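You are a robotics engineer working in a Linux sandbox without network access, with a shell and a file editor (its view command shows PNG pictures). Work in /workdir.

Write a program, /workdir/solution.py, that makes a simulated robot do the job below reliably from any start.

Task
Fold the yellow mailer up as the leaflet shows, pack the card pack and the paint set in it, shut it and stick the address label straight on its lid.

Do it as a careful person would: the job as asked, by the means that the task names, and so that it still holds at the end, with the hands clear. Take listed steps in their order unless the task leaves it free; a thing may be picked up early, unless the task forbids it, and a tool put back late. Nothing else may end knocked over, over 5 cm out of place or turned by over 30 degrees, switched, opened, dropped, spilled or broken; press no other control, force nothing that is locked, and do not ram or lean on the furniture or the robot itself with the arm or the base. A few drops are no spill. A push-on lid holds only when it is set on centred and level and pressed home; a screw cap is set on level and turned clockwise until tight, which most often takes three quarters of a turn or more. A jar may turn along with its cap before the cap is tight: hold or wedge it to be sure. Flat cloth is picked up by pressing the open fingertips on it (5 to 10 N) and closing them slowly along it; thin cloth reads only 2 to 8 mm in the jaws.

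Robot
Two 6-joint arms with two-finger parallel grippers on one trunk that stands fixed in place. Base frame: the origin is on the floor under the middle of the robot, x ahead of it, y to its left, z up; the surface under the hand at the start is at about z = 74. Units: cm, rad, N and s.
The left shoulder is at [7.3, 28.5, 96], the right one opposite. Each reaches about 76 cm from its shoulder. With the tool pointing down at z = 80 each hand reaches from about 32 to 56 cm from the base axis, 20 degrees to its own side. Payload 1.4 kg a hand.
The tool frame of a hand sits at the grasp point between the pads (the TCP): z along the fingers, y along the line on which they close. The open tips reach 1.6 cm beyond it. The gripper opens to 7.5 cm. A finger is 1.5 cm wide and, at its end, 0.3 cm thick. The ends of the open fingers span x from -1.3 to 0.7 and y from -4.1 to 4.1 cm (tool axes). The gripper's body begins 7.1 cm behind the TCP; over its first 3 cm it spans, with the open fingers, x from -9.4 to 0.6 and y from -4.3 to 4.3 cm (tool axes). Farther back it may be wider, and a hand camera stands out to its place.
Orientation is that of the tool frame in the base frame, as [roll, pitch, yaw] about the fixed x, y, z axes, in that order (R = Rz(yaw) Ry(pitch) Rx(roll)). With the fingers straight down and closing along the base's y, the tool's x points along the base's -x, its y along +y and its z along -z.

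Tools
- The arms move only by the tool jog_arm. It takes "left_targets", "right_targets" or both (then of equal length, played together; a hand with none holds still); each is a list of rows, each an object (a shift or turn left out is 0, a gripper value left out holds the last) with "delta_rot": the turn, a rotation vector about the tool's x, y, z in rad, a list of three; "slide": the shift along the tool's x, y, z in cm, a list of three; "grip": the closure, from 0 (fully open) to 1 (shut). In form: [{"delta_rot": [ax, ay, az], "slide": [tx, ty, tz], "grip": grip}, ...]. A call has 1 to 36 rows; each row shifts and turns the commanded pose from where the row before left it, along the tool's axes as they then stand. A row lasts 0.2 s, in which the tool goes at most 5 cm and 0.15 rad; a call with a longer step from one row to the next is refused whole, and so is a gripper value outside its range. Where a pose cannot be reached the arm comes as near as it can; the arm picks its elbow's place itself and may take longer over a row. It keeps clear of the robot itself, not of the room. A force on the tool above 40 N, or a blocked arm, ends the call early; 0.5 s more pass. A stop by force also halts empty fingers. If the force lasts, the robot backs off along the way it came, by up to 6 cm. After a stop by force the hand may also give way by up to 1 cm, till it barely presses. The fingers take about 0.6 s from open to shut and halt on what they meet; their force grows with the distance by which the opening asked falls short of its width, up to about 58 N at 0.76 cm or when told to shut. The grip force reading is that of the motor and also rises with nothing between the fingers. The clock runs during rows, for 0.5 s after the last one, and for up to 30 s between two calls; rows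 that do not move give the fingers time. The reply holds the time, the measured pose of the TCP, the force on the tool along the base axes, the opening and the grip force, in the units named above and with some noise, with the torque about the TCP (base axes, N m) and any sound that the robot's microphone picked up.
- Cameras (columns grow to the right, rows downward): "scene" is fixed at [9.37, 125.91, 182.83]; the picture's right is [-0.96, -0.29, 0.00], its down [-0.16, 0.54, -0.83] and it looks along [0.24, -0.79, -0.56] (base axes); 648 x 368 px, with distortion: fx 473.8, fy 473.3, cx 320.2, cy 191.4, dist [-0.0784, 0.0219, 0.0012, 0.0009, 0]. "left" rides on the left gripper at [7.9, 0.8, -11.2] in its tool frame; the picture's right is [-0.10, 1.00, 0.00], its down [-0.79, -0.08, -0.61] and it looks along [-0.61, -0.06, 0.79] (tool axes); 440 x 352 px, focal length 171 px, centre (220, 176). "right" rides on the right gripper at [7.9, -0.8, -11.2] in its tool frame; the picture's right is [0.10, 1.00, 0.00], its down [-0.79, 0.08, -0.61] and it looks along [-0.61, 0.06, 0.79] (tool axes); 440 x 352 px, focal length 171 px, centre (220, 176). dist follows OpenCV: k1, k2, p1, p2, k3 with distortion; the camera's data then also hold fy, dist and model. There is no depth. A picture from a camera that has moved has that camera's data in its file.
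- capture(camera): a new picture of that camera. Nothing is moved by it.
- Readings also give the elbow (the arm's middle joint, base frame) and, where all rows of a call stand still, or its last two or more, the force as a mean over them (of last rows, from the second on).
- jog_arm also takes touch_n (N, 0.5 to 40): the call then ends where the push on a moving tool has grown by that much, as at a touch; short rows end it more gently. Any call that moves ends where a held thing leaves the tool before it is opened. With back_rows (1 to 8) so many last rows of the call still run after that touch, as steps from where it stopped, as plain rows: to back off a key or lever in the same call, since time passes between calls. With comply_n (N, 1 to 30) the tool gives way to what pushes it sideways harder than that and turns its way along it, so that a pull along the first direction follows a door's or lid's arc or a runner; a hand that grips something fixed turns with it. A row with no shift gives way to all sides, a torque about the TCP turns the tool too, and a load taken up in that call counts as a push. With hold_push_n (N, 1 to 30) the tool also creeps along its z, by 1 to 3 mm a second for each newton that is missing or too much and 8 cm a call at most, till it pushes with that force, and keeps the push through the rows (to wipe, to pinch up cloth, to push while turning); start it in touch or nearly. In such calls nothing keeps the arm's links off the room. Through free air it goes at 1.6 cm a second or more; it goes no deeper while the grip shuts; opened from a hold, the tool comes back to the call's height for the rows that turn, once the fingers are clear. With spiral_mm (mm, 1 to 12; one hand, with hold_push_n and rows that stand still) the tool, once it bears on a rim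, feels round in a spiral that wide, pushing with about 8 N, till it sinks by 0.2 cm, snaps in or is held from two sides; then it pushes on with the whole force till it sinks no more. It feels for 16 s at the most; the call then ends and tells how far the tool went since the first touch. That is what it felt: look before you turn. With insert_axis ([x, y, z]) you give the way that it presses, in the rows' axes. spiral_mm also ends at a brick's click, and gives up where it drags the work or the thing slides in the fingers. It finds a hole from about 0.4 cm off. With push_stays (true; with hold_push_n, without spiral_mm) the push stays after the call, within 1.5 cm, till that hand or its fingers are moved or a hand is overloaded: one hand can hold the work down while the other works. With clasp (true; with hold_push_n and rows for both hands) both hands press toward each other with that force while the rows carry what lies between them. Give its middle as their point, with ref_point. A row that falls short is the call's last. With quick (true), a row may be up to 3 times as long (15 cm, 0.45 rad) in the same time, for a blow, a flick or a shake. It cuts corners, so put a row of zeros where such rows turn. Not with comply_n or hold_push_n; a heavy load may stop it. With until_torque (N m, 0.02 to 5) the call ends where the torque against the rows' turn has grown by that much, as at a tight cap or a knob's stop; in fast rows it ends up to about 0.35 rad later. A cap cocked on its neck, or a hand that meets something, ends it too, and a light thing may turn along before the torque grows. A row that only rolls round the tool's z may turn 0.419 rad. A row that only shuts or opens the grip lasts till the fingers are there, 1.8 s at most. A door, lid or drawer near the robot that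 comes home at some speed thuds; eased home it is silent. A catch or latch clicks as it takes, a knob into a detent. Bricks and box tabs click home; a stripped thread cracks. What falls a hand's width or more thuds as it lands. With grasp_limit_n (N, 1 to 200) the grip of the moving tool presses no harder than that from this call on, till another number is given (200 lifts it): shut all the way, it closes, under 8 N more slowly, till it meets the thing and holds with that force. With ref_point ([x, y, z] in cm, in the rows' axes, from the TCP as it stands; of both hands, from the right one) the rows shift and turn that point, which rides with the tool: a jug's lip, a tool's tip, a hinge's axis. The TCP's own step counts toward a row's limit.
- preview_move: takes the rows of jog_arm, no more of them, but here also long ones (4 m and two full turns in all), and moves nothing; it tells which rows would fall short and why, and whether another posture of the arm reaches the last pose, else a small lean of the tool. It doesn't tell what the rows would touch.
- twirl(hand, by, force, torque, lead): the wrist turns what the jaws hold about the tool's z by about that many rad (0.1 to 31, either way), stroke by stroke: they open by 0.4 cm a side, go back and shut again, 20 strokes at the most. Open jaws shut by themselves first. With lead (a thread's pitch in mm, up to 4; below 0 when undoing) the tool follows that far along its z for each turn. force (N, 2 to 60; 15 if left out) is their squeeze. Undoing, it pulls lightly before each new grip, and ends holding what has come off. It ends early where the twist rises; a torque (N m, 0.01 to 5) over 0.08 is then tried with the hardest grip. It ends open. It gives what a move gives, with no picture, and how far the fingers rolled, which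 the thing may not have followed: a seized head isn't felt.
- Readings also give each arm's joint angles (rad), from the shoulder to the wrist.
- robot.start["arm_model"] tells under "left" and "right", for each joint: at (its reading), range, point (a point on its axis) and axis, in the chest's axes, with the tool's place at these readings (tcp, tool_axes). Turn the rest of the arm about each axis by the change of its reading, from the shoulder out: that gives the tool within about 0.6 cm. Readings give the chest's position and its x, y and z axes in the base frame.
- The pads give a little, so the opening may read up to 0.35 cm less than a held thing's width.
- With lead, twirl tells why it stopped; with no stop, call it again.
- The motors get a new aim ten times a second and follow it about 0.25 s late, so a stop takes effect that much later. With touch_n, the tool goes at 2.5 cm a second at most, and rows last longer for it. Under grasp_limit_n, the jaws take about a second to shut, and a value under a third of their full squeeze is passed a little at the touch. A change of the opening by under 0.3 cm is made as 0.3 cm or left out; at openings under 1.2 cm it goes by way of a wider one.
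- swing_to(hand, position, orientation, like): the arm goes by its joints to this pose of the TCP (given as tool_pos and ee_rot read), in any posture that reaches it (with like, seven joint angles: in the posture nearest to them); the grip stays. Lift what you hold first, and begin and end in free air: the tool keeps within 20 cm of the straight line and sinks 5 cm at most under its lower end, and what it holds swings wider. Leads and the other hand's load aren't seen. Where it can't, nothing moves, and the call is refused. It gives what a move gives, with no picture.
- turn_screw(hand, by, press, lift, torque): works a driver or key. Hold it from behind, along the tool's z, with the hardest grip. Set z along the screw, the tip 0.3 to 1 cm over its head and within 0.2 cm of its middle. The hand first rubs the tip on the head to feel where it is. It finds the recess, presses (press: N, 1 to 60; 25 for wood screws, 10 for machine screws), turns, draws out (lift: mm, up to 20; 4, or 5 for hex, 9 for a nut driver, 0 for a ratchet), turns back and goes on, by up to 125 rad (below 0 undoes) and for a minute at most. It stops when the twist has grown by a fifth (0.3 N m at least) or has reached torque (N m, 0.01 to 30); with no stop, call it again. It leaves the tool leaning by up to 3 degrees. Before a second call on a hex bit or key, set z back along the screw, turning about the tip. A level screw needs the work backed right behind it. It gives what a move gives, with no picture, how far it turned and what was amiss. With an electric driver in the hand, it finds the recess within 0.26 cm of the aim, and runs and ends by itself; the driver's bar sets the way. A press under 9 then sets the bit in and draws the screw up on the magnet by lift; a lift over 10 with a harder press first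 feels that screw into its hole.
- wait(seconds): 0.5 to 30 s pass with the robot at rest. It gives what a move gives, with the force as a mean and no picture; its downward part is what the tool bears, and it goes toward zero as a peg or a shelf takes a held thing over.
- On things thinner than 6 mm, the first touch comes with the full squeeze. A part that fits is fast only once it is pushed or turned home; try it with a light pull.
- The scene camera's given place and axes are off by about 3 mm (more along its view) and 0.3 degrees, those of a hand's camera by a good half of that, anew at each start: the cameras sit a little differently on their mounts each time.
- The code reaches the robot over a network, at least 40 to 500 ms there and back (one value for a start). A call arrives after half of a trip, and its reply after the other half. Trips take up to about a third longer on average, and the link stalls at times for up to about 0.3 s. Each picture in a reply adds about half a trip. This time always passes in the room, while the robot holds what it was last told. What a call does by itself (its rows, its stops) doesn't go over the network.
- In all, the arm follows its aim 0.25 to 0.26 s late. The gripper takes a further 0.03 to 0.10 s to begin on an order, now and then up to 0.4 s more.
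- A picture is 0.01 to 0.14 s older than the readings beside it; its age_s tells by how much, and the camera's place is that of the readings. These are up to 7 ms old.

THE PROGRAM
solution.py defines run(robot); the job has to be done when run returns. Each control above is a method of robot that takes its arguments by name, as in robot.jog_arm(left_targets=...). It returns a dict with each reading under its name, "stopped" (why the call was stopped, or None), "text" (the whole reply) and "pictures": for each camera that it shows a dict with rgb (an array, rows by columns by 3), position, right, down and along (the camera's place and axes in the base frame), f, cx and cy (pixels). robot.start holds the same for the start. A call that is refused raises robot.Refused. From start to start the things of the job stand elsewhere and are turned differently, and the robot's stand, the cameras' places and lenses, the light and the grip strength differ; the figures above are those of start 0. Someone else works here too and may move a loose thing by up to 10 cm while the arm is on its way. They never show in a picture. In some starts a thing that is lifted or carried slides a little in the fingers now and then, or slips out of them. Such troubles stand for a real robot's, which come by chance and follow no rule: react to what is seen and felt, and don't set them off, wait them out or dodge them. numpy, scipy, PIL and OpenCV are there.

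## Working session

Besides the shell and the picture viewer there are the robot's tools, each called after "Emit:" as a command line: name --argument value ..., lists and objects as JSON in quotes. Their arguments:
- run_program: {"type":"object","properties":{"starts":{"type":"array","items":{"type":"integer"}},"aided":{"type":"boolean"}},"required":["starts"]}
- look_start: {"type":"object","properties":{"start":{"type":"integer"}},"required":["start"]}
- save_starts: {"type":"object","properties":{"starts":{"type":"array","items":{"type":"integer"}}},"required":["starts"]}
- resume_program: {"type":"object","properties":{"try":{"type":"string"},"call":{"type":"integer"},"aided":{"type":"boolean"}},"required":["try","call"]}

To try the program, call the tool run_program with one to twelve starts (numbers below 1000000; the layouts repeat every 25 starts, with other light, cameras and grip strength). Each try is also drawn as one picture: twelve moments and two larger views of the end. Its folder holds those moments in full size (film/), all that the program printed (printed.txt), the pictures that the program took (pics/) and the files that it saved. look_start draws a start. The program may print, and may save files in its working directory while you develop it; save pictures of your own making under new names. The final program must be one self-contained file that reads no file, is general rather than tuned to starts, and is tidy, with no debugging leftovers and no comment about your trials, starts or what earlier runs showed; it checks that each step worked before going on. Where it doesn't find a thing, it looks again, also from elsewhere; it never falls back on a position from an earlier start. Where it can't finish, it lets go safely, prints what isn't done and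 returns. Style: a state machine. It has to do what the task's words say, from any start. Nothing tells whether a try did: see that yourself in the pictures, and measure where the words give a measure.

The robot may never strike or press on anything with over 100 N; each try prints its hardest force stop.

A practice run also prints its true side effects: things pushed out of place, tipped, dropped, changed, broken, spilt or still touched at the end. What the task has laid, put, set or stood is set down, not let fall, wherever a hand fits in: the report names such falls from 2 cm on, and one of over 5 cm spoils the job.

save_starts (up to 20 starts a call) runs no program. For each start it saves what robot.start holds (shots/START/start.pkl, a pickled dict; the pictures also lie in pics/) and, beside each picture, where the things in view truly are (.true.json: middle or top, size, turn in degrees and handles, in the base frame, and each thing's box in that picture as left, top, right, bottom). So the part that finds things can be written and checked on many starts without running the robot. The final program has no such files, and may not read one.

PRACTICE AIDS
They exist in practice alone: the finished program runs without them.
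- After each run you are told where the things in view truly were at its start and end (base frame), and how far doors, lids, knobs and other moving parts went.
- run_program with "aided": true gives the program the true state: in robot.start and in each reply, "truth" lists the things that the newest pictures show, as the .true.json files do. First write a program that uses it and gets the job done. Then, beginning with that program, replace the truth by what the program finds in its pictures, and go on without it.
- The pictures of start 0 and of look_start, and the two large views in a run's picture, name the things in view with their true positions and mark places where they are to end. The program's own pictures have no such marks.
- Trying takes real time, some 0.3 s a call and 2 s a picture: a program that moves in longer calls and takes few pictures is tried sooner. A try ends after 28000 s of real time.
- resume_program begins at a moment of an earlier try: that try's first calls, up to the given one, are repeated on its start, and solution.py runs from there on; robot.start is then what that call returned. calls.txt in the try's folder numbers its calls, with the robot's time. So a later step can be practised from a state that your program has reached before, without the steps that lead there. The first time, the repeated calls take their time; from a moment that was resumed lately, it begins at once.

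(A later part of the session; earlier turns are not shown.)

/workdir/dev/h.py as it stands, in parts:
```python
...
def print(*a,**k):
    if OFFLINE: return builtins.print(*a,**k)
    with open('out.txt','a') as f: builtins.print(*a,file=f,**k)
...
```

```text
truly, parts that move: yellow mailer left front ear turns from 90 (shut) to 0 (open) degrees: -0 at the start, -21.2 to 158.7 on the way, 89.5 at the end; yellow mailer left outer wall turns from 90 (shut) to 0 (open) degrees: -0 at the start, -0.2 to 101.8 on the way, 89.6 at the end; yellow mailer left wall top turns from 90 (shut) to 0 (open) degrees: 0 at the start, -1.9 to 90 on the way, 86.6 at the end; yellow mailer left inner wall turns from 90 (shut) to 0 (open) degrees: 0 at the start, -5.8 to 137.7 on the way, 92.7 at the end; yellow mailer front wall turns from 90 (shut) to 0 (open) degrees: 0 at the start, 0 to 144.2 on the way, 89.3 at the end; yellow mailer right front ear turns from 90 (shut) to 0 (open) degrees: -0 at the start, -21.2 to 168.7 on the way, 89.5 at the end; yellow mailer left back ear turns from 90 (shut) to 0 (open) degrees: 0 at the start, 0 to 162.9 on the way, 89.5 at the end; yellow mailer right wall top turns from 90 (shut) to 0 (open) degrees: 0 at the start, -2.3 to 91.6 on the way, 88.2 at the end
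The mailer is folded, packed, shut and labelled.

start 111: the program ran to its end; ended at 1235 s after 675 calls; force stops 0; side effects: none; picture: runs/078_start111/film.png
truly, at the start (base frame, cm): yellow mailer middle [46.0, -7.9, 74.1], turned -119.0 degrees; card pack middle [42.3, -38.6, 76.0], turned -99.0 degrees; yellow mailer inside top [46.3, -8.1, 74.3], turned -119.0 degrees; paint set middle [52.0, -40.8, 76.0], turned -106.0 degrees; address label middle [41.8, 24.9, 81.5], turned -78.0 degrees; yellow mailer right inner wall middle [36.8, -24.6, 74.1], turned to 0.0 degrees (shut 90.0, open 0.0); yellow mailer right wall top middle [38.4, -21.7, 74.1], turned to 0.0 degrees (shut 90.0, open 0.0); yellow mailer front wall middle [38.2, -3.6, 74.1], turned to 0.0 degrees (shut 90.0, open 0.0); yellow mailer right outer wall middle [40.0, -18.7, 74.1], turned to -0.0 degrees (shut 90.0, open 0.0); small goods board middle [47.2, -39.7, 74.5], turned -103.0 degrees; yellow mailer right back ear middle [48.1, -22.3, 74.1], turned to 0.0 degrees (shut 90.0, open 0.0); yellow mailer left front ear middle [43.9, 6.5, 74.1], turned to -0.0 degrees (shut 90.0, open 0.0); yellow mailer right front ear middle [32.7, -13.8, 74.1], turned to -0.0 degrees (shut 90.0, open 0.0); yellow mailer right lid wing middle [56.6, -25.6, 74.1], turned to 0.0 degrees (shut 90.0, open 0.0); yellow mailer left outer wall middle [52.0, 3.0, 74.1], turned to -0.0 degrees (shut 90.0, open 0.0); yellow mailer back wall middle [53.9, -12.2, 74.1], turned to -0.0 degrees (shut 90.0, open 0.0)
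truly, at the end (base frame, cm): address label middle [43.4, -1.6, 80.2], turned -90.0 degrees; label feeder middle [45.6, 25.7, 77.7], turned -78.0 degrees; small goods board middle [47.2, -39.7, 74.5], turned -103.0 degrees; yellow mailer right wall top middle [43.8, -11.1, 80.3], turned to 87.6 degrees (shut 90.0, open 0.0); folded painting t-shirt middle [47.0, 46.5, 77.1], turned -89.0 degrees; yellow mailer left wall top middle [44.1, 7.0, 80.3], turned to 87.8 degrees (shut 90.0, open 0.0); yellow mailer right outer wall middle [43.8, -11.4, 77.2], turned to 89.5 degrees (shut 90.0, open 0.0); yellow mailer right inner wall middle [43.8, -10.7, 77.3], turned to 91.7 degrees (shut 90.0, open 0.0); folded painting t-shirt middle [48.0, 46.9, 75.0], turned -91.0 degrees; yellow mailer left outer wall middle [44.1, 7.3, 77.2], turned to 89.6 degrees (shut 90.0, open 0.0); yellow mailer left inner wall middle [44.1, 6.6, 77.3], turned to 91.5 degrees (shut 90.0, open 0.0); yellow mailer front wall middle [38.0, -2.0, 77.2], turned to 89.3 degrees (shut 90.0, open 0.0); yellow mailer lid middle [44.0, -2.0, 80.0], turned to 91.1 degrees (shut 90.0, open 0.0)
truly, parts that move: yellow mailer right inner wall turns from 90 (shut) to 0 (open) degrees: 0 at the start, -0.1 to 139.2 on the way, 91.7 at the end; yellow mailer right wall top turns from 90 (shut) to 0 (open) degrees: 0 at the start, -2.3 to 90.2 on the way, 87.6 at the end; yellow mailer front wall turns from 90 (shut) to 0 (open) degrees: 0 at the start, 0 to 146.6 on the way, 89.3 at the end; yellow mailer right outer wall turns from 90 (shut) to 0 (open) degrees: -0 at the start, -0.5 to 90.6 on the way, 89.5 at the end; yellow mailer right back ear turns from 90 (shut) to 0 (open) degrees: 0 at the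 start, 0 to 172 on the way, 89.5 at the end; yellow mailer left front ear turns from 90 (shut) to 0 (open) degrees: -0 at the start, -27.6 to 161.6 on the way, 89.5 at the end; yellow mailer right front ear turns from 90 (shut) to 0 (open) degrees: -0 at the start, -27.6 to 168.9 on the way, 89.5 at the end; yellow mailer right lid wing turns from 90 (shut) to 0 (open) degrees: 0 at the start, 0 to 172 on the way, 91.2 at the end
Could not pack the card pack: something has been moved.
The mailer is folded, packed, shut and labelled.

start 112: the program ran to its end; ended at 1097 s after 677 calls; force stops 1, the hardest at 40 N; side effects: none; picture: runs/078_start112/film.png
truly, at the start (base frame, cm): yellow mailer middle [39.2, -0.8, 74.1], turned 43.0 degrees; card pack middle [31.4, -26.7, 76.0], turned -84.0 degrees; yellow mailer inside top [38.9, -0.5, 74.3], turned 43.0 degrees; paint set middle [41.4, -26.5, 76.0], turned -91.0 degrees; address label middle [36.7, 33.0, 81.5], turned -76.0 degrees; yellow mailer left wall top middle [27.7, -11.6, 74.1], turned to 0.0 degrees (shut 90.0, open 0.0); yellow mailer left outer wall middle [30.2, -9.3, 74.1], turned to -0.0 degrees (shut 90.0, open 0.0); yellow mailer back wall middle [33.0, 5.7, 74.1], turned to -0.0 degrees (shut 90.0, open 0.0); yellow mailer left inner wall middle [25.3, -13.9, 74.1], turned to 0.0 degrees (shut 90.0, open 0.0); yellow mailer left front ear middle [36.8, -15.2, 74.1], turned to -0.0 degrees (shut 90.0, open 0.0); yellow mailer lid middle [27.0, 12.1, 74.1], turned to -0.0 degrees (shut 90.0, open 0.0); yellow mailer right back ear middle [41.6, 13.5, 74.1], turned to 0.0 degrees (shut 90.0, open 0.0); yellow mailer right lid wing middle [34.6, 19.3,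 74.1], turned to 0.0 degrees (shut 90.0, open 0.0); yellow mailer left back ear middle [24.7, -2.4, 74.1], turned to 0.0 degrees (shut 90.0, open 0.0); yellow mailer left lid wing middle [19.3, 5.0, 74.1], turned to 0.0 degrees (shut 90.0, open 0.0); small goods board middle [36.4, -26.6, 74.5], turned -88.0 degrees
truly, at the end (base frame, cm): address label middle [41.6, 6.7, 80.2], turned -94.0 degrees; label feeder middle [40.3, 34.0, 77.7], turned -76.0 degrees; small goods board middle [36.4, -26.6, 74.5], turned -88.0 degrees; yellow mailer left wall top middle [42.5, 15.8, 80.3], turned to 85.6 degrees (shut 90.0, open 0.0); yellow mailer left outer wall middle [42.5, 16.1, 77.2], turned to 89.6 degrees (shut 90.0, open 0.0); yellow mailer left inner wall middle [42.5, 15.4, 77.3], turned to 93.7 degrees (shut 90.0, open 0.0); yellow mailer front wall middle [35.9, 7.3, 77.2], turned to 89.2 degrees (shut 90.0, open 0.0); yellow mailer lid middle [41.9, 6.8, 80.0], turned to 91.1 degrees (shut 90.0, open 0.0); yellow mailer right wall top middle [41.2, -2.2, 80.3], turned to 83.3 degrees (shut 90.0, open 0.0); folded painting t-shirt middle [42.0, 56.5, 77.1], turned -89.0 degrees; yellow mailer right outer wall middle [41.1, -2.5, 77.2], turned to 89.6 degrees (shut 90.0, open 0.0); yellow mailer right inner wall middle [41.2, -1.8, 77.3], turned to 96.0 degrees (shut 90.0, open 0.0); folded painting t-shirt middle [43.0, 57.0, 75.0], turned -91.0 degrees; blue ringed brush middle [62.0, -41.2, 76.1], turned -90.0 degrees; red ringed brush middle [62.0, -44.3, 76.1], turned -90.0 degrees; yellow ringed brush middle [62.0, -47.4, 76.1], turned -90.0 degrees
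truly, parts that move: yellow mailer left wall top turns from 90 (shut) to 0 (open) degrees: 0 at the start, -2 to 89.4 on the way, 85.6 at the end; yellow mailer left outer wall turns from 90 (shut) to 0 (open) degrees: -0 at the start, -0.2 to 101.6 on the way, 89.6 at the end; yellow mailer back wall turns from 90 (shut) to 0 (open) degrees: -0 at the start, -0.7 to 92.3 on the way, 91.2 at the end; yellow mailer left inner wall turns from 90 (shut) to 0 (open) degrees: 0 at the start, 0 to 138.4 on the way, 93.7 at the end; yellow mailer left front ear turns from 90 (shut) to 0 (open) degrees: -0 at the start, -30.2 to 162.5 on the way, 89.5 at the end; yellow mailer lid turns from 90 (shut) to 0 (open) degrees: -0 at the start, -9.3 to 91.1 on the way, 91.1 at the end; yellow mailer right back ear turns from 90 (shut) to 0 (open) degrees: 0 at the start, 0 to 170.1 on the way, 89.5 at the end; yellow mailer right lid wing turns from 90 (shut) to 0 (open) degrees: 0 at the start, 0 to 172 on the way, 90.8 at the end
Could not make room to crease: stopped in row 2 (right hand): the force on the tool passed its limit at 40 N (the readings are from after the stop); the commanded pose is now the measured one.
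The mailer is folded, packed, shut and labelled.

start 113: the program ran to its end; ended at 1516 s after 731 calls; force stops 0; side effects: none; picture: runs/078_start113/film.png
truly, at the start (base frame, cm): yellow mailer middle [36.6, -8.9, 74.1], turned -57.0 degrees; card pack middle [29.7, -43.2, 76.0], turned -83.0 degrees; yellow mailer inside top [37.0, -8.7, 74.3], turned -57.0 degrees; paint set middle [39.7, -42.7, 76.0], turned -90.0 degrees; address label middle [36.3, 25.4, 81.5], turned -110.0 degrees; yellow mailer left wall top middle [27.9, 4.2, 74.1], turned to 0.0 degrees (shut 90.0, open 0.0); yellow mailer left outer wall middle [29.8, 1.4, 74.1], turned to -0.0 degrees (shut 90.0, open 0.0); yellow mailer left inner wall middle [26.1, 7.0, 74.1], turned to 0.0 degrees (shut 90.0, open 0.0); yellow mailer left front ear middle [22.9, -4.1, 74.1], turned to -0.0 degrees (shut 90.0, open 0.0); yellow mailer left back ear middle [37.6, 5.6, 74.1], turned to 0.0 degrees (shut 90.0, open 0.0); yellow mailer front wall middle [29.2, -13.9, 74.1], turned to 0.0 degrees (shut 90.0, open 0.0); yellow mailer right front ear middle [35.7, -23.5, 74.1], turned to -0.0 degrees (shut 90.0, open 0.0); yellow mailer back wall middle [44.1, -4.0, 74.1], turned to -0.0 degrees (shut 90.0, open 0.0); yellow mailer left lid wing middle [45.8, 9.6, 74.1], turned to 0.0 degrees (shut 90.0, open 0.0); small goods board middle [34.7, -42.9, 74.5], turned -87.0 degrees; yellow mailer right outer wall middle [43.5, -19.3, 74.1], turned to -0.0 degrees (shut 90.0, open 0.0)
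truly, at the end (base frame, cm): address label middle [38.8, -7.2, 80.2], turned -95.0 degrees; label feeder middle [39.8, 24.2, 77.7], turned -110.0 degrees; yellow mailer right wall top middle [38.4, -16.3, 80.3], turned to 86.2 degrees (shut 90.0, open 0.0); yellow mailer right outer wall middle [38.4, -16.7, 77.2], turned to 89.6 degrees (shut 90.0, open 0.0); yellow mailer right inner wall middle [38.5, -15.9, 77.3], turned to 93.1 degrees (shut 90.0, open 0.0); small goods board middle [34.7, -43.1, 74.5], turned -87.0 degrees; folded painting t-shirt middle [37.0, 46.5, 77.1], turned -89.0 degrees; folded painting t-shirt middle [38.0, 46.9, 75.0], turned -91.0 degrees; yellow mailer lid middle [39.3, -7.3, 80.0], turned to 91.1 degrees (shut 90.0, open 0.0); yellow mailer front wall middle [33.3, -6.8, 77.2], turned to 89.2 degrees (shut 90.0, open 0.0); yellow mailer left wall top middle [40.1, 1.6, 80.2], turned to 92.2 degrees (shut 90.0, open 0.0); yellow mailer left outer wall middle [40.1, 2.0, 77.2], turned to 89.6 degrees (shut 90.0, open 0.0); yellow mailer left inner wall middle [40.0, 1.3, 77.2], turned to 87.1 degrees (shut 90.0, open 0.0); yellow mailer left lid wing middle [40.0, 0.6, 77.8], turned to 95.6 degrees (shut 90.0, open 0.0); blue ringed brush middle [57.0, -51.2, 76.1], turned -90.0 degrees; red ringed brush middle [57.0, -54.4, 76.1], turned -90.0 degrees
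truly, parts that move: yellow mailer left wall top turns from 90 (shut) to 0 (open) degrees: 0 at the start, -2.3 to 94 on the way, 92.2 at the end; yellow mailer left outer wall turns from 90 (shut) to 0 (open) degrees: -0 at the start, -0.2 to 103 on the way, 89.6 at the end; yellow mailer left inner wall turns from 90 (shut) to 0 (open) degrees: 0 at the start, -6.5 to 138.2 on the way, 87.1 at the end; yellow mailer left front ear turns from 90 (shut) to 0 (open) degrees: -0 at the start, -17.6 to 157.5 on the way, 89.5 at the end; yellow mailer left back ear turns from 90 (shut) to 0 (open) degrees: 0 at the start, 0 to 162.4 on the way, 89.5 at the end; yellow mailer front wall turns from 90 (shut) to 0 (open) degrees: 0 at the start, 0 to 142.9 on the way, 89.2 at the end; yellow mailer right front ear turns from 90 (shut) to 0 (open) degrees: -0 at the start, -17.6 to 171.3 on the way, 89.5 at the end; yellow mailer back wall turns from 90 (shut) to 0 (open) degrees: -0 at the start, -0.2 to 92.3 on the way, 91.2 at the end
Could not calibrate the arms: the card pack is not to be seen.
Could not crease the left back ear: the flap is not between the fingers.
The mailer is folded, packed, shut and labelled.

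start 114: the program ran to its end; ended at 1215 s after 752 calls; force stops 0; side effects: none; picture: runs/078_start114/film.png
truly, at the start (base frame, cm): yellow mailer middle [48.9, -10.4, 74.1], turned -113.0 degrees; card pack middle [41.9, -46.3, 76.0], turned -76.0 degrees; yellow mailer inside top [49.2, -10.5, 74.3], turned -113.0 degrees; paint set middle [51.8, -44.4, 76.0], turned -83.0 degrees; address label middle [50.5, 19.4, 81.5], turned -70.0 degrees; yellow mailer front wall middle [40.6, -6.9, 74.1], turned to 0.0 degrees (shut 90.0, open 0.0); yellow mailer left front ear middle [45.3, 3.8, 74.1], turned to -0.0 degrees (shut 90.0, open 0.0); yellow mailer right front ear middle [36.2, -17.6, 74.1], turned to -0.0 degrees (shut 90.0, open 0.0); yellow mailer right inner wall middle [41.4, -27.9, 74.1], turned to 0.0 degrees (shut 90.0, open 0.0); yellow mailer right wall top middle [42.7, -24.9, 74.1], turned to 0.0 degrees (shut 90.0, open 0.0); yellow mailer right outer wall middle [44.0, -21.8, 74.1], turned to -0.0 degrees (shut 90.0, open 0.0); yellow mailer left outer wall middle [53.7, 1.1, 74.1], turned to -0.0 degrees (shut 90.0, open 0.0); yellow mailer left wall top middle [55.0, 4.2, 74.1], turned to 0.0 degrees (shut 90.0, open 0.0); small goods board middle [46.9, -45.3, 74.5], turned -80.0 degrees; yellow mailer right back ear middle [52.4, -24.5, 74.1], turned to 0.0 degrees (shut 90.0, open 0.0); yellow mailer left inner wall middle [56.3, 7.2, 74.1], turned to 0.0 degrees (shut 90.0, open 0.0)
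truly, at the end (base frame, cm): address label middle [46.7, -9.3, 80.2], turned -92.0 degrees; yellow mailer right wall top middle [45.9, -18.3, 80.3], turned to 84.3 degrees (shut 90.0, open 0.0); yellow mailer right outer wall middle [45.9, -18.6, 77.2], turned to 89.6 degrees (shut 90.0, open 0.0); yellow mailer right inner wall middle [45.9, -17.9, 77.3], turned to 94.9 degrees (shut 90.0, open 0.0); folded painting t-shirt middle [47.0, 41.5, 77.1], turned -89.0 degrees; yellow mailer front wall middle [40.4, -9.0, 77.2], turned to 89.3 degrees (shut 90.0, open 0.0); folded painting t-shirt middle [48.0, 41.9, 75.0], turned -91.0 degrees; yellow mailer lid middle [46.3, -9.3, 80.0], turned to 91.2 degrees (shut 90.0, open 0.0); small goods board middle [46.9, -45.3, 74.5], turned -80.0 degrees; label feeder middle [54.1, 20.8, 77.7], turned -70.0 degrees; yellow mailer back wall middle [52.1, -9.5, 77.2], turned to 91.1 degrees (shut 90.0, open 0.0); yellow mailer left wall top middle [46.7, -0.3, 80.2], turned to 91.9 degrees (shut 90.0, open 0.0); yellow mailer left inner wall middle [46.7, -0.7, 77.2], turned to 87.4 degrees (shut 90.0, open 0.0); yellow mailer left outer wall middle [46.7, 0.1, 77.2], turned to 89.6 degrees (shut 90.0, open 0.0)
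truly, parts that move: yellow mailer front wall turns from 90 (shut) to 0 (open) degrees: 0 at the start, 0 to 142.4 on the way, 89.3 at the end; yellow mailer left front ear turns from 90 (shut) to 0 (open) degrees: -0 at the start, -16.4 to 159.1 on the way, 89.5 at the end; yellow mailer right front ear turns from 90 (shut) to 0 (open) degrees: -0 at the start, -16.4 to 170.5 on the way, 89.5 at the end; yellow mailer right inner wall turns from 90 (shut) to 0 (open) degrees: 0 at the start, 0 to 140 on the way, 94.9 at the end; yellow mailer right wall top turns from 90 (shut) to 0 (open) degrees: 0 at the start, -2.3 to 89 on the way, 84.3 at the end; yellow mailer right outer wall turns from 90 (shut) to 0 (open) degrees: -0 at the start, -0.2 to 90.5 on the way, 89.6 at the end; yellow mailer left outer wall turns from 90 (shut) to 0 (open) degrees: -0 at the start, -0.2 to 100.6 on the way, 89.6 at the end; yellow mailer left wall top turns from 90 (shut) to 0 (open) degrees: 0 at the start, -2.2 to 93.9 on the way, 91.9 at the end
Could not pack the paint set: something has been moved.
The mailer is folded, packed, shut and labelled.

start 115: the program ran to its end; ended at 1036 s after 653 calls; force stops 0; side effects: none; picture: runs/078_start115/film.png
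truly, at the start (base frame, cm): yellow mailer middle [34.0, -2.0, 74.1], turned -80.0 degrees; card pack middle [29.1, -30.9, 76.0], turned -131.0 degrees; yellow mailer inside top [34.3, -1.9, 74.3], turned -80.0 degrees; paint set middle [36.2, -38.0, 76.0], turned -138.0 degrees; address label middle [27.8, 33.2, 81.5], turned -65.0 degrees; yellow mailer right inner wall middle [37.4, -20.8, 74.1], turned to 0.0 degrees (shut 90.0, open 0.0); yellow mailer right wall top middle [36.8, -17.5, 74.1], turned to 0.0 degrees (shut 90.0, open 0.0); yellow mailer right outer wall middle [36.2, -14.2, 74.1], turned to -0.0 degrees (shut 90.0, open 0.0); yellow mailer right front ear middle [27.4, -15.0, 74.1], turned to -0.0 degrees (shut 90.0, open 0.0); small goods board middle [32.7, -34.4, 74.5], turned -135.0 degrees; yellow mailer right back ear middle [44.7, -11.8, 74.1], turned to 0.0 degrees (shut 90.0, open 0.0); yellow mailer left front ear middle [23.2, 7.8, 74.1], turned to -0.0 degrees (shut 90.0, open 0.0); yellow mailer left outer wall middle [31.7, 10.2, 74.1], turned to -0.0 degrees (shut 90.0, open 0.0); yellow mailer left wall top middle [31.1, 13.5, 74.1], turned to 0.0 degrees (shut 90.0, open 0.0); yellow mailer front wall middle [25.2, -3.6, 74.1], turned to 0.0 degrees (shut 90.0, open 0.0); yellow mailer left inner wall middle [30.5, 16.8, 74.1], turned to 0.0 degrees (shut 90.0, open 0.0)
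truly, at the end (base frame, cm): address label middle [43.3, -4.5, 80.2], turned -97.0 degrees; label feeder middle [31.3, 34.8, 77.7], turned -65.0 degrees; small goods board middle [32.6, -34.4, 74.5], turned -135.0 degrees; yellow mailer right wall top middle [41.7, -13.7, 80.3], turned to 83.0 degrees (shut 90.0, open 0.0); yellow mailer right outer wall middle [41.6, -14.0, 77.2], turned to 89.6 degrees (shut 90.0, open 0.0); yellow mailer right inner wall middle [41.7, -13.3, 77.3], turned to 96.3 degrees (shut 90.0, open 0.0); yellow mailer lid middle [42.8, -4.8, 80.0], turned to 91.2 degrees (shut 90.0, open 0.0); yellow mailer left wall top middle [43.9, 4.2, 80.3], turned to 81.6 degrees (shut 90.0, open 0.0); yellow mailer front wall middle [36.9, -4.0, 77.2], turned to 89.3 degrees (shut 90.0, open 0.0); folded painting t-shirt middle [37.0, 56.5, 77.1], turned -89.0 degrees; yellow mailer left outer wall middle [43.9, 4.5, 77.2], turned to 89.6 degrees (shut 90.0, open 0.0); yellow mailer left inner wall middle [43.8, 3.8, 77.3], turned to 97.7 degrees (shut 90.0, open 0.0); folded painting t-shirt middle [38.0, 56.9, 75.0], turned -91.0 degrees; blue ringed brush middle [57.0, -41.2, 76.1], turned -90.0 degrees; yellow mailer back wall middle [48.6, -5.5, 77.2], turned to 91.1 degrees (shut 90.0, open 0.0); red ringed brush middle [57.0, -44.3, 76.1], turned -90.0 degrees
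truly, parts that move: yellow mailer right inner wall turns from 90 (shut) to 0 (open) degrees: 0 at the start, -2.9 to 136.3 on the way, 96.3 at the end; yellow mailer right wall top turns from 90 (shut) to 0 (open) degrees: 0 at the start, -2.2 to 90.5 on the way, 83 at the end; yellow mailer right outer wall turns from 90 (shut) to 0 (open) degrees: -0 at the start, -0.1 to 100.4 on the way, 89.6 at the end; yellow mailer right front ear turns from 90 (shut) to 0 (open) degrees: -0 at the start, -27.9 to 158.2 on the way, 89.5 at the end; yellow mailer right back ear turns from 90 (shut) to 0 (open) degrees: 0 at the start, 0 to 162.5 on the way, 89.5 at the end; yellow mailer left front ear turns from 90 (shut) to 0 (open) degrees: -0 at the start, -27.9 to 171.7 on the way, 89.5 at the end; yellow mailer left outer wall turns from 90 (shut) to 0 (open) degrees: -0 at the start, -0.2 to 90.6 on the way, 89.6 at the end; yellow mailer left wall top turns from 90 (shut) to 0 (open) degrees: 0 at the start, -2.1 to 89.4 on the way, 81.6 at the end
The mailer is folded, packed, shut and labelled.

start 116: the program ran to its end; ended at 1239 s after 730 calls; force stops 0; side effects: none; picture: runs/078_start116/film.png
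truly, at the start (base frame, cm): yellow mailer middle [45.8, -15.0, 74.1], turned -119.0 degrees; card pack middle [30.3, -47.0, 76.0], turned -89.0 degrees; yellow mailer inside top [46.1, -15.2, 74.3], turned -119.0 degrees; paint set middle [40.3, -47.6, 76.0], turned -96.0 degrees; address label middle [40.2, 22.8, 81.5], turned -117.0 degrees; yellow mailer front wall middle [38.0, -10.7, 74.1], turned to 0.0 degrees (shut 90.0, open 0.0); yellow mailer left front ear middle [43.7, -0.6, 74.1], turned to -0.0 degrees (shut 90.0, open 0.0); yellow mailer right front ear middle [32.4, -20.9, 74.1], turned to -0.0 degrees (shut 90.0, open 0.0); yellow mailer right inner wall middle [36.5, -31.7, 74.1], turned to 0.0 degrees (shut 90.0, open 0.0); yellow mailer right wall top middle [38.1, -28.8, 74.1], turned to 0.0 degrees (shut 90.0, open 0.0); yellow mailer right outer wall middle [39.7, -25.8, 74.1], turned to -0.0 degrees (shut 90.0, open 0.0); yellow mailer right back ear middle [47.8, -29.4, 74.1], turned to 0.0 degrees (shut 90.0, open 0.0); yellow mailer left outer wall middle [51.8, -4.2, 74.1], turned to -0.0 degrees (shut 90.0, open 0.0); label feeder middle [43.6, 21.1, 77.7], turned -117.0 degrees; small goods board middle [35.3, -47.3, 74.5], turned -93.0 degrees; yellow mailer left wall top middle [53.4, -1.2, 74.1], turned to 0.0 degrees (shut 90.0, open 0.0)
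truly, at the end (base frame, cm): address label middle [44.9, -8.2, 80.2], turned -95.0 degrees; yellow mailer right wall top middle [43.8, -17.4, 80.3], turned to 79.9 degrees (shut 90.0, open 0.0); label feeder middle [43.6, 21.1, 77.7], turned -117.0 degrees; folded painting t-shirt middle [42.0, 41.5, 77.1], turned -89.0 degrees; yellow mailer right outer wall middle [43.8, -17.7, 77.2], turned to 89.6 degrees (shut 90.0, open 0.0); yellow mailer right inner wall middle [43.8, -17.0, 77.4], turned to 99.4 degrees (shut 90.0, open 0.0); folded painting t-shirt middle [43.0, 41.9, 75.0], turned -91.0 degrees; small goods board middle [35.3, -47.3, 74.5], turned -93.0 degrees; yellow mailer front wall middle [38.7, -7.9, 77.2], turned to 89.2 degrees (shut 90.0, open 0.0); yellow mailer lid middle [44.7, -8.4, 80.0], turned to 91.0 degrees (shut 90.0, open 0.0); yellow mailer left wall top middle [45.4, 0.6, 80.3], turned to 88.1 degrees (shut 90.0, open 0.0); yellow mailer left inner wall middle [45.4, 0.2, 77.3], turned to 91.2 degrees (shut 90.0, open 0.0); yellow mailer left outer wall middle [45.5, 0.9, 77.2], turned to 89.5 degrees (shut 90.0, open 0.0); blue ringed brush middle [62.0, -56.2, 76.1], turned -90.0 degrees
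truly, parts that move: yellow mailer front wall turns from 90 (shut) to 0 (open) degrees: 0 at the start, 0 to 144.7 on the way, 89.2 at the end; yellow mailer left front ear turns from 90 (shut) to 0 (open) degrees: -0 at the start, -22.3 to 161.3 on the way, 89.5 at the end; yellow mailer right front ear turns from 90 (shut) to 0 (open) degrees: -0 at the start, -22.3 to 172 on the way, 89.5 at the end; yellow mailer right inner wall turns from 90 (shut) to 0 (open) degrees: 0 at the start, 0 to 139.1 on the way, 99.4 at the end; yellow mailer right wall top turns from 90 (shut) to 0 (open) degrees: 0 at the start, -2.2 to 90.6 on the way, 79.9 at the end; yellow mailer right outer wall turns from 90 (shut) to 0 (open) degrees: -0 at the start, -0.2 to 90.6 on the way, 89.6 at the end; yellow mailer right back ear turns from 90 (shut) to 0 (open) degrees: 0 at the start, 0 to 171.9 on the way, 89.5 at the end; yellow mailer left outer wall turns from 90 (shut) to 0 (open) degrees: -0 at the start, -0.1 to 103 on the way, 89.5 at the end
Could not pack the card pack: the card pack is not between the fingers.
The mailer is folded, packed, shut and labelled.

start 117: the program ran to its end; ended at 1350 s after 733 calls; force stops 0; side effects: none; picture: runs/078_start117/film.png
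truly, at the start (base frame, cm): yellow mailer middle [39.6, 10.6, 74.1], turned -81.0 degrees; card pack middle [58.6, -23.1, 76.0], turned 96.0 degrees; yellow mailer inside top [40.0, 10.7, 74.3], turned -81.0 degrees; paint set middle [48.6, -23.3, 76.0], turned 89.0 degrees; address label middle [41.4, 42.8, 81.5], turned -98.0 degrees; yellow mailer left wall top middle [37.3, 26.2, 74.1], turned to 0.0 degrees (shut 90.0, open 0.0); yellow mailer left outer wall middle [37.8, 22.9, 74.1], turned to -0.0 degrees (shut 90.0, open 0.0); yellow mailer left inner wall middle [36.8, 29.5, 74.1], turned to 0.0 degrees (shut 90.0, open 0.0); yellow mailer left front ear middle [29.2, 20.8, 74.1], turned to -0.0 degrees (shut 90.0, open 0.0); yellow mailer left back ear middle [46.6, 23.4, 74.1], turned to 0.0 degrees (shut 90.0, open 0.0); label feeder middle [45.1, 42.3, 77.7], turned -98.0 degrees; yellow mailer front wall middle [30.8, 9.3, 74.1], turned to 0.0 degrees (shut 90.0, open 0.0); yellow mailer back wall middle [48.5, 12.0, 74.1], turned to -0.0 degrees (shut 90.0, open 0.0); yellow mailer left lid wing middle [55.7, 23.6, 74.1], turned to 0.0 degrees (shut 90.0, open 0.0); yellow mailer lid middle [57.2, 13.3, 74.1], turned to -0.0 degrees (shut 90.0, open 0.0); yellow mailer right outer wall middle [41.5, -1.6, 74.1], turned to -0.0 degrees (shut 90.0, open 0.0)
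truly, at the end (base frame, cm): address label middle [43.3, 6.8, 80.2], turned -97.0 degrees; yellow mailer left wall top middle [44.6, 15.7, 80.3], turned to 80.1 degrees (shut 90.0, open 0.0); label feeder middle [45.1, 42.3, 77.7], turned -98.0 degrees; yellow mailer left outer wall middle [44.6, 16.0, 77.2], turned to 89.6 degrees (shut 90.0, open 0.0); yellow mailer left inner wall middle [44.6, 15.3, 77.4], turned to 99.1 degrees (shut 90.0, open 0.0); yellow mailer front wall middle [37.6, 7.5, 77.2], turned to 89.2 degrees (shut 90.0, open 0.0); yellow mailer lid middle [43.5, 6.7, 80.0], turned to 91.1 degrees (shut 90.0, open 0.0); small goods board middle [53.6, -23.2, 74.5], turned 92.0 degrees; yellow mailer right wall top middle [42.4, -2.2, 80.3], turned to 89.5 degrees (shut 90.0, open 0.0); yellow mailer right outer wall middle [42.4, -2.5, 77.2], turned to 89.6 degrees (shut 90.0, open 0.0); yellow mailer right inner wall middle [42.4, -1.8, 77.3], turned to 89.8 degrees (shut 90.0, open 0.0); blue ringed brush middle [62.0, -36.2, 76.1], turned -90.0 degrees; folded painting t-shirt middle [42.0, 61.5, 77.1], turned -89.0 degrees; red ringed brush middle [62.0, -39.3, 76.1], turned -90.0 degrees; yellow ringed brush middle [62.0, -42.4, 76.1], turned -90.0 degrees; folded painting t-shirt middle [43.0, 61.9, 75.0], turned -91.0 degrees
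truly, parts that move: yellow mailer left wall top turns from 90 (shut) to 0 (open) degrees: 0 at the start, -2.3 to 89.3 on the way, 80.1 at the end; yellow mailer left outer wall turns from 90 (shut) to 0 (open) degrees: -0 at the start, -0.2 to 90.6 on the way, 89.6 at the end; yellow mailer left inner wall turns from 90 (shut) to 0 (open) degrees: 0 at the start, 0 to 137.4 on the way, 99.1 at the end; yellow mailer left front ear turns from 90 (shut) to 0 (open) degrees: -0 at the start, -18 to 171.1 on the way, 89.5 at the end; yellow mailer left back ear turns from 90 (shut) to 0 (open) degrees: 0 at the start, 0 to 172 on the way, 89.5 at the end; yellow mailer front wall turns from 90 (shut) to 0 (open) degrees: 0 at the start, 0 to 143 on the way, 89.2 at the end; yellow mailer back wall turns from 90 (shut) to 0 (open) degrees: -0 at the start, -1 to 92.3 on the way, 91.2 at the end; yellow mailer left lid wing turns from 90 (shut) to 0 (open) degrees: 0 at the start, 0 to 172 on the way, 95.1 at the end
The mailer is folded, packed, shut and labelled.

start 118: the program ran to its end; ended at 1276 s after 668 calls; force stops 0; side effects: none; picture: runs/078_start118/film.png
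truly, at the start (base frame, cm): yellow mailer middle [34.6, -13.4, 74.2], turned -104.0 degrees; card pack middle [29.4, -50.9, 76.0], turned 8.0 degrees; yellow mailer inside top [35.0, -13.5, 74.3], turned -104.0 degrees; paint set middle [28.7, -41.0, 76.1], turned 1.0 degrees; address label middle [41.2, 22.6, 81.5], turned -87.0 degrees; yellow mailer right wall top middle [30.8, -28.8, 74.2], turned to -0.0 degrees (shut 90.0, open 0.0); yellow mailer left front ear middle [28.9, 0.0, 74.2], turned to -0.0 degrees (shut 90.0, open 0.0); yellow mailer right inner wall middle [30.0, -32.0, 74.1], turned to -0.0 degrees (shut 90.0, open 0.0); yellow mailer right outer wall middle [31.6, -25.5, 74.2], turned to 0.0 degrees (shut 90.0, open 0.0); yellow mailer front wall middle [26.0, -11.3, 74.2], turned to -0.0 degrees (shut 90.0, open 0.0); yellow mailer right front ear middle [23.3, -22.6, 74.2], turned to -0.0 degrees (shut 90.0, open 0.0); yellow mailer left outer wall middle [37.6, -1.4, 74.2], turned to -0.0 degrees (shut 90.0, open 0.0); yellow mailer left wall top middle [38.4, 1.9, 74.2], turned to -0.0 degrees (shut 90.0, open 0.0); yellow mailer right back ear middle [40.4, -26.8, 74.1], turned to 0.0 degrees (shut 90.0, open 0.0); yellow mailer left inner wall middle [39.2, 5.1, 74.2], turned to -0.0 degrees (shut 90.0, open 0.0); small goods board middle [29.0, -45.9, 74.6], turned 4.0 degrees
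truly, at the end (base frame, cm): address label middle [45.0, -2.6, 80.2], turned -90.0 degrees; folded painting t-shirt middle [37.0, 41.5, 77.1], turned -89.0 degrees; folded painting t-shirt middle [38.0, 41.9, 75.0], turned -91.0 degrees; label feeder middle [45.0, 22.7, 77.7], turned -87.0 degrees; yellow mailer right wall top middle [45.0, -11.8, 80.3], turned to 80.3 degrees (shut 90.0, open 0.0); small goods board middle [29.6, -46.5, 74.5], turned -2.0 degrees; yellow mailer right outer wall middle [45.0, -12.2, 77.2], turned to 89.6 degrees (shut 90.0, open 0.0); yellow mailer right inner wall middle [45.0, -11.5, 77.4], turned to 98.9 degrees (shut 90.0, open 0.0); yellow mailer left wall top middle [45.2, 6.2, 80.2], turned to 91.4 degrees (shut 90.0, open 0.0); yellow mailer front wall middle [39.2, -2.8, 77.2], turned to 89.3 degrees (shut 90.0, open 0.0); yellow mailer lid middle [45.1, -2.8, 80.0], turned to 91.2 degrees (shut 90.0, open 0.0); yellow mailer left outer wall middle [45.2, 6.5, 77.2], turned to 89.6 degrees (shut 90.0, open 0.0); yellow mailer left inner wall middle [45.2, 5.8, 77.2], turned to 87.9 degrees (shut 90.0, open 0.0); blue ringed brush middle [57.0, -56.2, 76.1], turned -90.0 degrees; red ringed brush middle [57.0, -59.3, 76.1], turned -90.0 degrees
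truly, parts that move: yellow mailer right wall top turns from 90 (shut) to 0 (open) degrees: -0 at the start, -2.3 to 88.7 on the way, 80.3 at the end; yellow mailer left front ear turns from 90 (shut) to 0 (open) degrees: -0 at the start, -17.6 to 162.2 on the way, 89.5 at the end; yellow mailer right inner wall turns from 90 (shut) to 0 (open) degrees: -0 at the start, -0 to 139.1 on the way, 98.9 at the end; yellow mailer right outer wall turns from 90 (shut) to 0 (open) degrees: 0 at the start, -0.2 to 90.6 on the way, 89.6 at the end; yellow mailer front wall turns from 90 (shut) to 0 (open) degrees: -0 at the start, -0 to 142.9 on the way, 89.3 at the end; yellow mailer right front ear turns from 90 (shut) to 0 (open) degrees: -0 at the start, -17.6 to 172 on the way, 89.6 at the end; yellow mailer left outer wall turns from 90 (shut) to 0 (open) degrees: -0 at the start, -0.6 to 102.6 on the way, 89.6 at the end; yellow mailer left wall top turns from 90 (shut) to 0 (open) degrees: -0 at the start, -3 to 94 on the way, 91.4 at the end
The mailer is folded, packed, shut and labelled.

start 119: the program ran to its end; ended at 1366 s after 706 calls; force stops 0; side effects: none; picture: runs/078_start119/film.png
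truly, at the start (base frame, cm): yellow mailer middle [33.5, 1.6, 74.1], turned -88.0 degrees; card pack middle [37.7, -39.7, 76.0], turned 29.0 degrees; yellow mailer inside top [33.9, 1.7, 74.3], turned -88.0 degrees; paint set middle [33.5, -30.6, 76.0], turned 22.0 degrees; address label middle [34.5, 36.2, 81.5], turned -107.0 degrees; yellow mailer right inner wall middle [34.2, -17.5, 74.1], turned to 0.0 degrees (shut 90.0, open 0.0); yellow mailer right wall top middle [34.1, -14.1, 74.1], turned to 0.0 degrees (shut 90.0, open 0.0); yellow mailer front wall middle [24.6, 1.3, 74.1], turned to 0.0 degrees (shut 90.0, open 0.0); yellow mailer left front ear middle [24.2, 12.9, 74.1], turned to -0.0 degrees (shut 90.0, open 0.0); yellow mailer right outer wall middle [34.0, -10.7, 74.1], turned to -0.0 degrees (shut 90.0, open 0.0); yellow mailer left outer wall middle [33.0, 14.0, 74.1], turned to -0.0 degrees (shut 90.0, open 0.0); yellow mailer right back ear middle [42.7, -9.6, 74.1], turned to 0.0 degrees (shut 90.0, open 0.0); yellow mailer right front ear middle [25.1, -10.3, 74.1], turned to -0.0 degrees (shut 90.0, open 0.0); yellow mailer left wall top middle [32.9, 17.4, 74.1], turned to 0.0 degrees (shut 90.0, open 0.0); yellow mailer back wall middle [42.5, 2.0, 74.1], turned to -0.0 degrees (shut 90.0, open 0.0); yellow mailer left inner wall middle [32.8, 20.7, 74.1], turned to 0.0 degrees (shut 90.0, open 0.0)
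truly, at the end (base frame, cm): address label middle [39.5, -0.1, 80.2], turned -108.0 degrees; label feeder middle [38.2, 35.1, 77.7], turned -107.0 degrees; small goods board middle [35.6, -35.2, 74.5], turned 25.0 degrees; yellow mailer right wall top middle [36.4, -9.0, 80.3], turned to 84.1 degrees (shut 90.0, open 0.0); yellow mailer right outer wall middle [36.3, -9.3, 77.2], turned to 89.6 degrees (shut 90.0, open 0.0); yellow mailer right inner wall middle [36.5, -8.7, 77.3], turned to 95.2 degrees (shut 90.0, open 0.0); yellow mailer left wall top middle [42.3, 8.0, 80.3], turned to 89.4 degrees (shut 90.0, open 0.0); yellow mailer left outer wall middle [42.4, 8.3, 77.2], turned to 89.5 degrees (shut 90.0, open 0.0); yellow mailer left inner wall middle [42.1, 7.7, 77.3], turned to 89.9 degrees (shut 90.0, open 0.0); folded painting t-shirt middle [37.0, 56.5, 77.1], turned -89.0 degrees; blue ringed brush middle [57.0, -41.2, 76.1], turned -90.0 degrees; folded painting t-shirt middle [38.0, 56.9, 75.0], turned -91.0 degrees; yellow mailer lid middle [39.4, -0.5, 80.0], turned to 91.1 degrees (shut 90.0, open 0.0); yellow mailer front wall middle [33.7, 1.4, 77.2], turned to 89.3 degrees (shut 90.0, open 0.0); red ringed brush middle [57.0, -44.3, 76.1], turned -90.0 degrees; yellow mailer back wall middle [44.8, -2.4, 77.2], turned to 91.1 degrees (shut 90.0, open 0.0)
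truly, parts that move: yellow mailer right inner wall turns from 90 (shut) to 0 (open) degrees: 0 at the start, -4.6 to 136.4 on the way, 95.2 at the end; yellow mailer right wall top turns from 90 (shut) to 0 (open) degrees: 0 at the start, -2.3 to 90 on the way, 84.1 at the end; yellow mailer front wall turns from 90 (shut) to 0 (open) degrees: 0 at the start, 0 to 147.1 on the way, 89.3 at the end; yellow mailer left front ear turns from 90 (shut) to 0 (open) degrees: -0 at the start, -27.9 to 162.3 on the way, 89.5 at the end; yellow mailer right outer wall turns from 90 (shut) to 0 (open) degrees: -0 at the start, -0.1 to 101.4 on the way, 89.6 at the end; yellow mailer left outer wall turns from 90 (shut) to 0 (open) degrees: -0 at the start, -0.1 to 90.6 on the way, 89.5 at the end; yellow mailer right back ear turns from 90 (shut) to 0 (open) degrees: 0 at the start, 0 to 160.4 on the way, 89.5 at the end; yellow mailer right front ear turns from 90 (shut) to 0 (open) degrees: -0 at the start, -27.9 to 160.1 on the way, 89.5 at the end
The mailer is folded, packed, shut and labelled.
```

View /workdir/runs/078_start109/film.png

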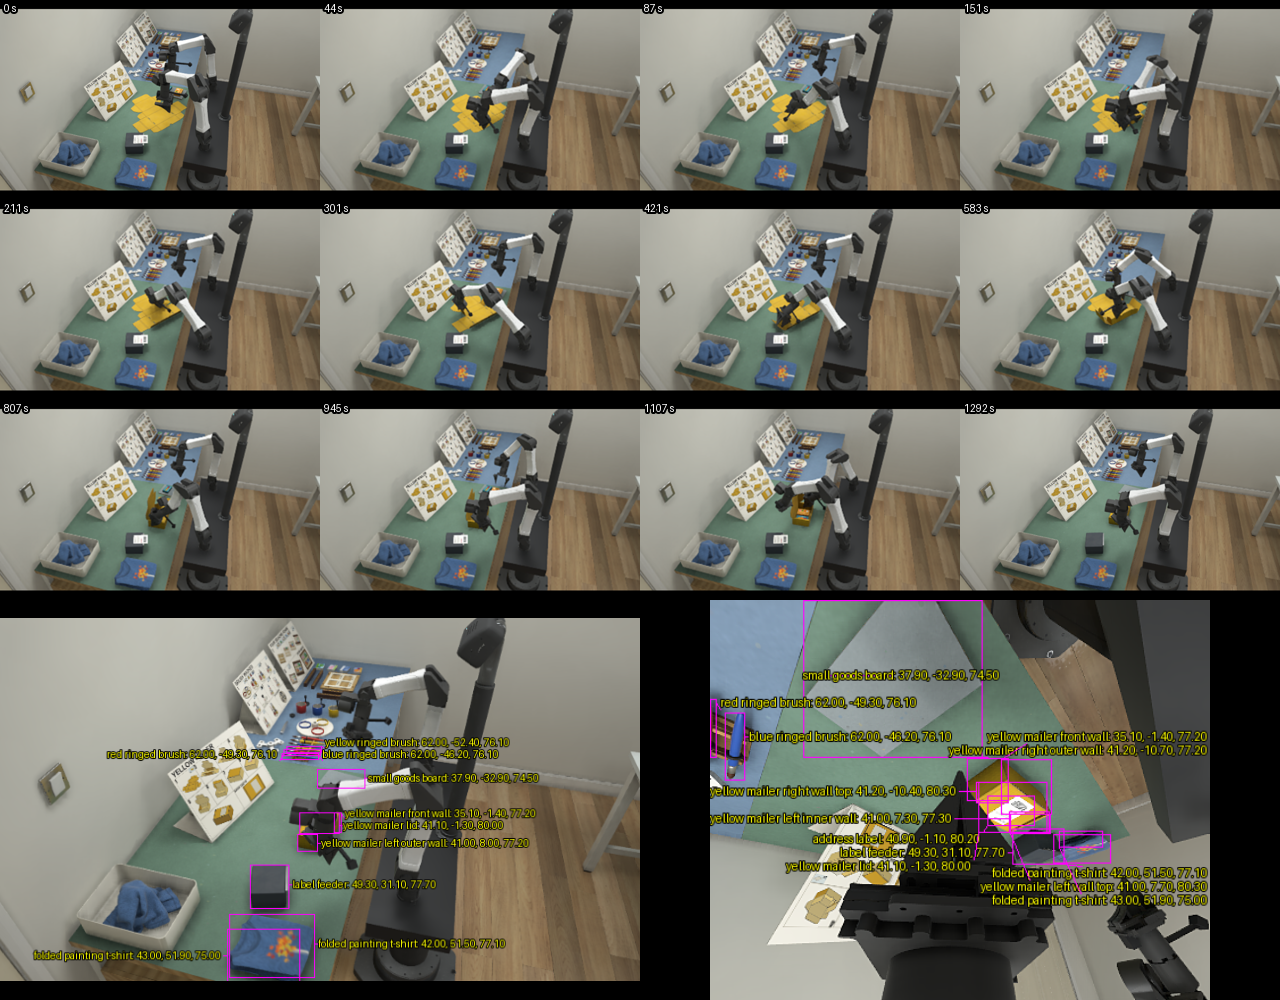

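```bash
cd /workdir/runs; ls 078_start109 078_start109/film; ls 078_start109/pics | wc -l; ls 078_start109/pics | tail -40 | grep png | tr '\n' ' '; head -5 078_start109/calls.txt | cut -c1-200
```

```text
078_start109:
calls.txt
film
film.png
pics
printed.txt
solution.py

078_start109/film:
00_0s.png
01_44s.png
02_87s.png
03_151s.png
04_211s.png
05_301s.png
06_421s.png
07_583s.png
08_807s.png
09_945s.png
10_1107s.png
11_1292s.png
402
706_right.png 708_left.png 711_left.png 712_right.png 724_left.png 725_right.png 729_left.png 730_right.png 750_left.png 751_right.png 753_left.png 754_right.png 762_left.png 763_right.png 776_left.png 777_right.png 780_left.png 781_right.png 792_left.png 793_right.png 1 2.9 s jog_arm
2 5.8 s jog_arm
3 6.1 s capture
4 6.5 s capture
5 6.9 s capture
```

```bash
cd /workdir; cat > dev/sheet.py <<'EOF'
import sys,glob,os,re,json,numpy as np,cv2
run=sys.argv[1]
tiles=[]
for d in sorted(glob.glob(f'/workdir/runs/{run}_start*'),key=lambda s:int(s.split('start')[1])):
    pics=sorted([p for p in glob.glob(d+'/pics/*.png') if 'scene' not in p],key=lambda p:int(os.path.basename(p).split('_')[0]))
    # picture with most teal+orange surrounded by yellow among the late ones
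    best=None
    for p in pics[-46:-8]:
        im=cv2.imread(p); h,s,v=cv2.split(cv2.cvtColor(im,cv2.COLOR_BGR2HSV))
        yel=((h>15)&(h<35)&(s>110)).astype(np.uint8)
        cs=cv2.findContours(cv2.morphologyEx(yel,cv2.MORPH_CLOSE,np.ones((7,7))),cv2.RETR_EXTERNAL,cv2.CHAIN_APPROX_SIMPLE)[0]
        if not cs: continue
        c=max(cs,key=cv2.contourArea); m=np.zeros_like(yel); cv2.fillConvexPoly(m,cv2.convexHull(c),1)
        teal=((h>86)&(h<103)&(s>110)&(m>0)).sum()
        if best is None or teal>best[0]: best=(teal,im,c,p)
    def crop(im,c):
        x,y,w,h=cv2.boundingRect(c); r=int(max(w,h)*0.6); cx,cy=x+w//2,y+h//2
        im=cv2.copyMakeBorder(im,300,300,300,300,0); return cv2.resize(im[cy-r+300:cy+r+300,cx-r+300:cx+r+300],(210,210))
    a=crop(best[1],best[2]); last=None
    for p in pics[-6:]:
        im=cv2.imread(p); h,s,v=cv2.split(cv2.cvtColor(im,cv2.COLOR_BGR2HSV))
        yel=((h>15)&(h<35)&(s>130)).astype(np.uint8)
        cs=cv2.findContours(cv2.morphologyEx(yel,cv2.MORPH_CLOSE,np.ones((5,5))),cv2.RETR_EXTERNAL,cv2.CHAIN_APPROX_SIMPLE)[0]
        if not cs or p not in pics[-2:]: continue
        c=max(cs,key=cv2.contourArea)
        if last is None or cv2.contourArea(c)>last[0]: last=(cv2.contourArea(c),im,c)
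    t=np.hstack([a,crop(last[1],last[2])]); cv2.putText(t,d.split('start')[1],(3,16),0,0.55,(255,255,255),2); tiles.append(t)
while len(tiles)%3: tiles.append(np.zeros_like(tiles[0]))
cv2.imwrite('/workdir/v/a.png',np.vstack([np.hstack(tiles[i:i+3]) for i in range(0,len(tiles),3)]))
EOF
python3 dev/sheet.py 078
python3 - <<'EOF'
import numpy as np
R={108:((42.4,-0.5,-98),(41.6,-9.9),(44.1,8.6),(42.9,-0.7)),109:((40.9,-1.1,-88),(41.2,-10.7),(41.0,8.0),(41.1,-1.3)),110:((44,-8.1,-92),(43.5,-17.2),(44.4,1.5),(44,-7.9)),111:((43.4,-1.6,-90),(43.8,-11.4),(44.1,7.3),(44,-2)),112:((41.6,6.7,-94),(41.1,-2.5),(42.5,16.1),(41.9,6.8)),113:((38.8,-7.2,-95),(38.4,-16.7),(40.1,2),(39.3,-7.3)),114:((46.7,-9.3,-92),(45.9,-18.6),(46.7,0.1),(46.3,-9.3)),115:((43.3,-4.5,-97),(41.6,-14),(43.9,4.5),(42.8,-4.8)),116:((44.9,-8.2,-95),(43.8,-17.7),(45.5,0.9),(44.7,-8.4)),117:((43.3,6.8,-97),(42.4,-2.5),(44.6,16),(43.5,6.7)),118:((45,-2.6,-90),(45,-12.2),(45.2,6.5),(45.1,-2.8)),119:((39.5,-0.1,-108),(36.3,-9.3),(42.4,8.3),(39.4,-0.5))}
for s,(l,r,le,lid) in R.items():
    x=np.subtract(r,le); yaw=np.degrees(np.arctan2(x[1],x[0])); x/=np.linalg.norm(x); y=np.array([-x[1],x[0]]); d=np.subtract(l[:2],lid)
    print(s,'off x %.2f y %.2f  turn %.1f'%(d@x,d@y,l[2]-yaw))
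EOF
```

```text
108 off x -0.13 y -0.52  turn -0.3
109 off x -0.20 y -0.20  turn 1.4
110 off x 0.20 y 0.01  turn 0.8
111 off x -0.39 y -0.61  turn 0.9
112 off x 0.12 y -0.29  turn 0.3
113 off x -0.05 y -0.51  turn 0.2
114 off x -0.02 y 0.40  turn 0.4
115 off x -0.36 y 0.46  turn 0.1
116 off x -0.22 y 0.18  turn 0.2
117 off x -0.08 y -0.21  turn -0.2
118 off x -0.20 y -0.10  turn 0.6
119 off x -0.41 y -0.04  turn 1.1
```

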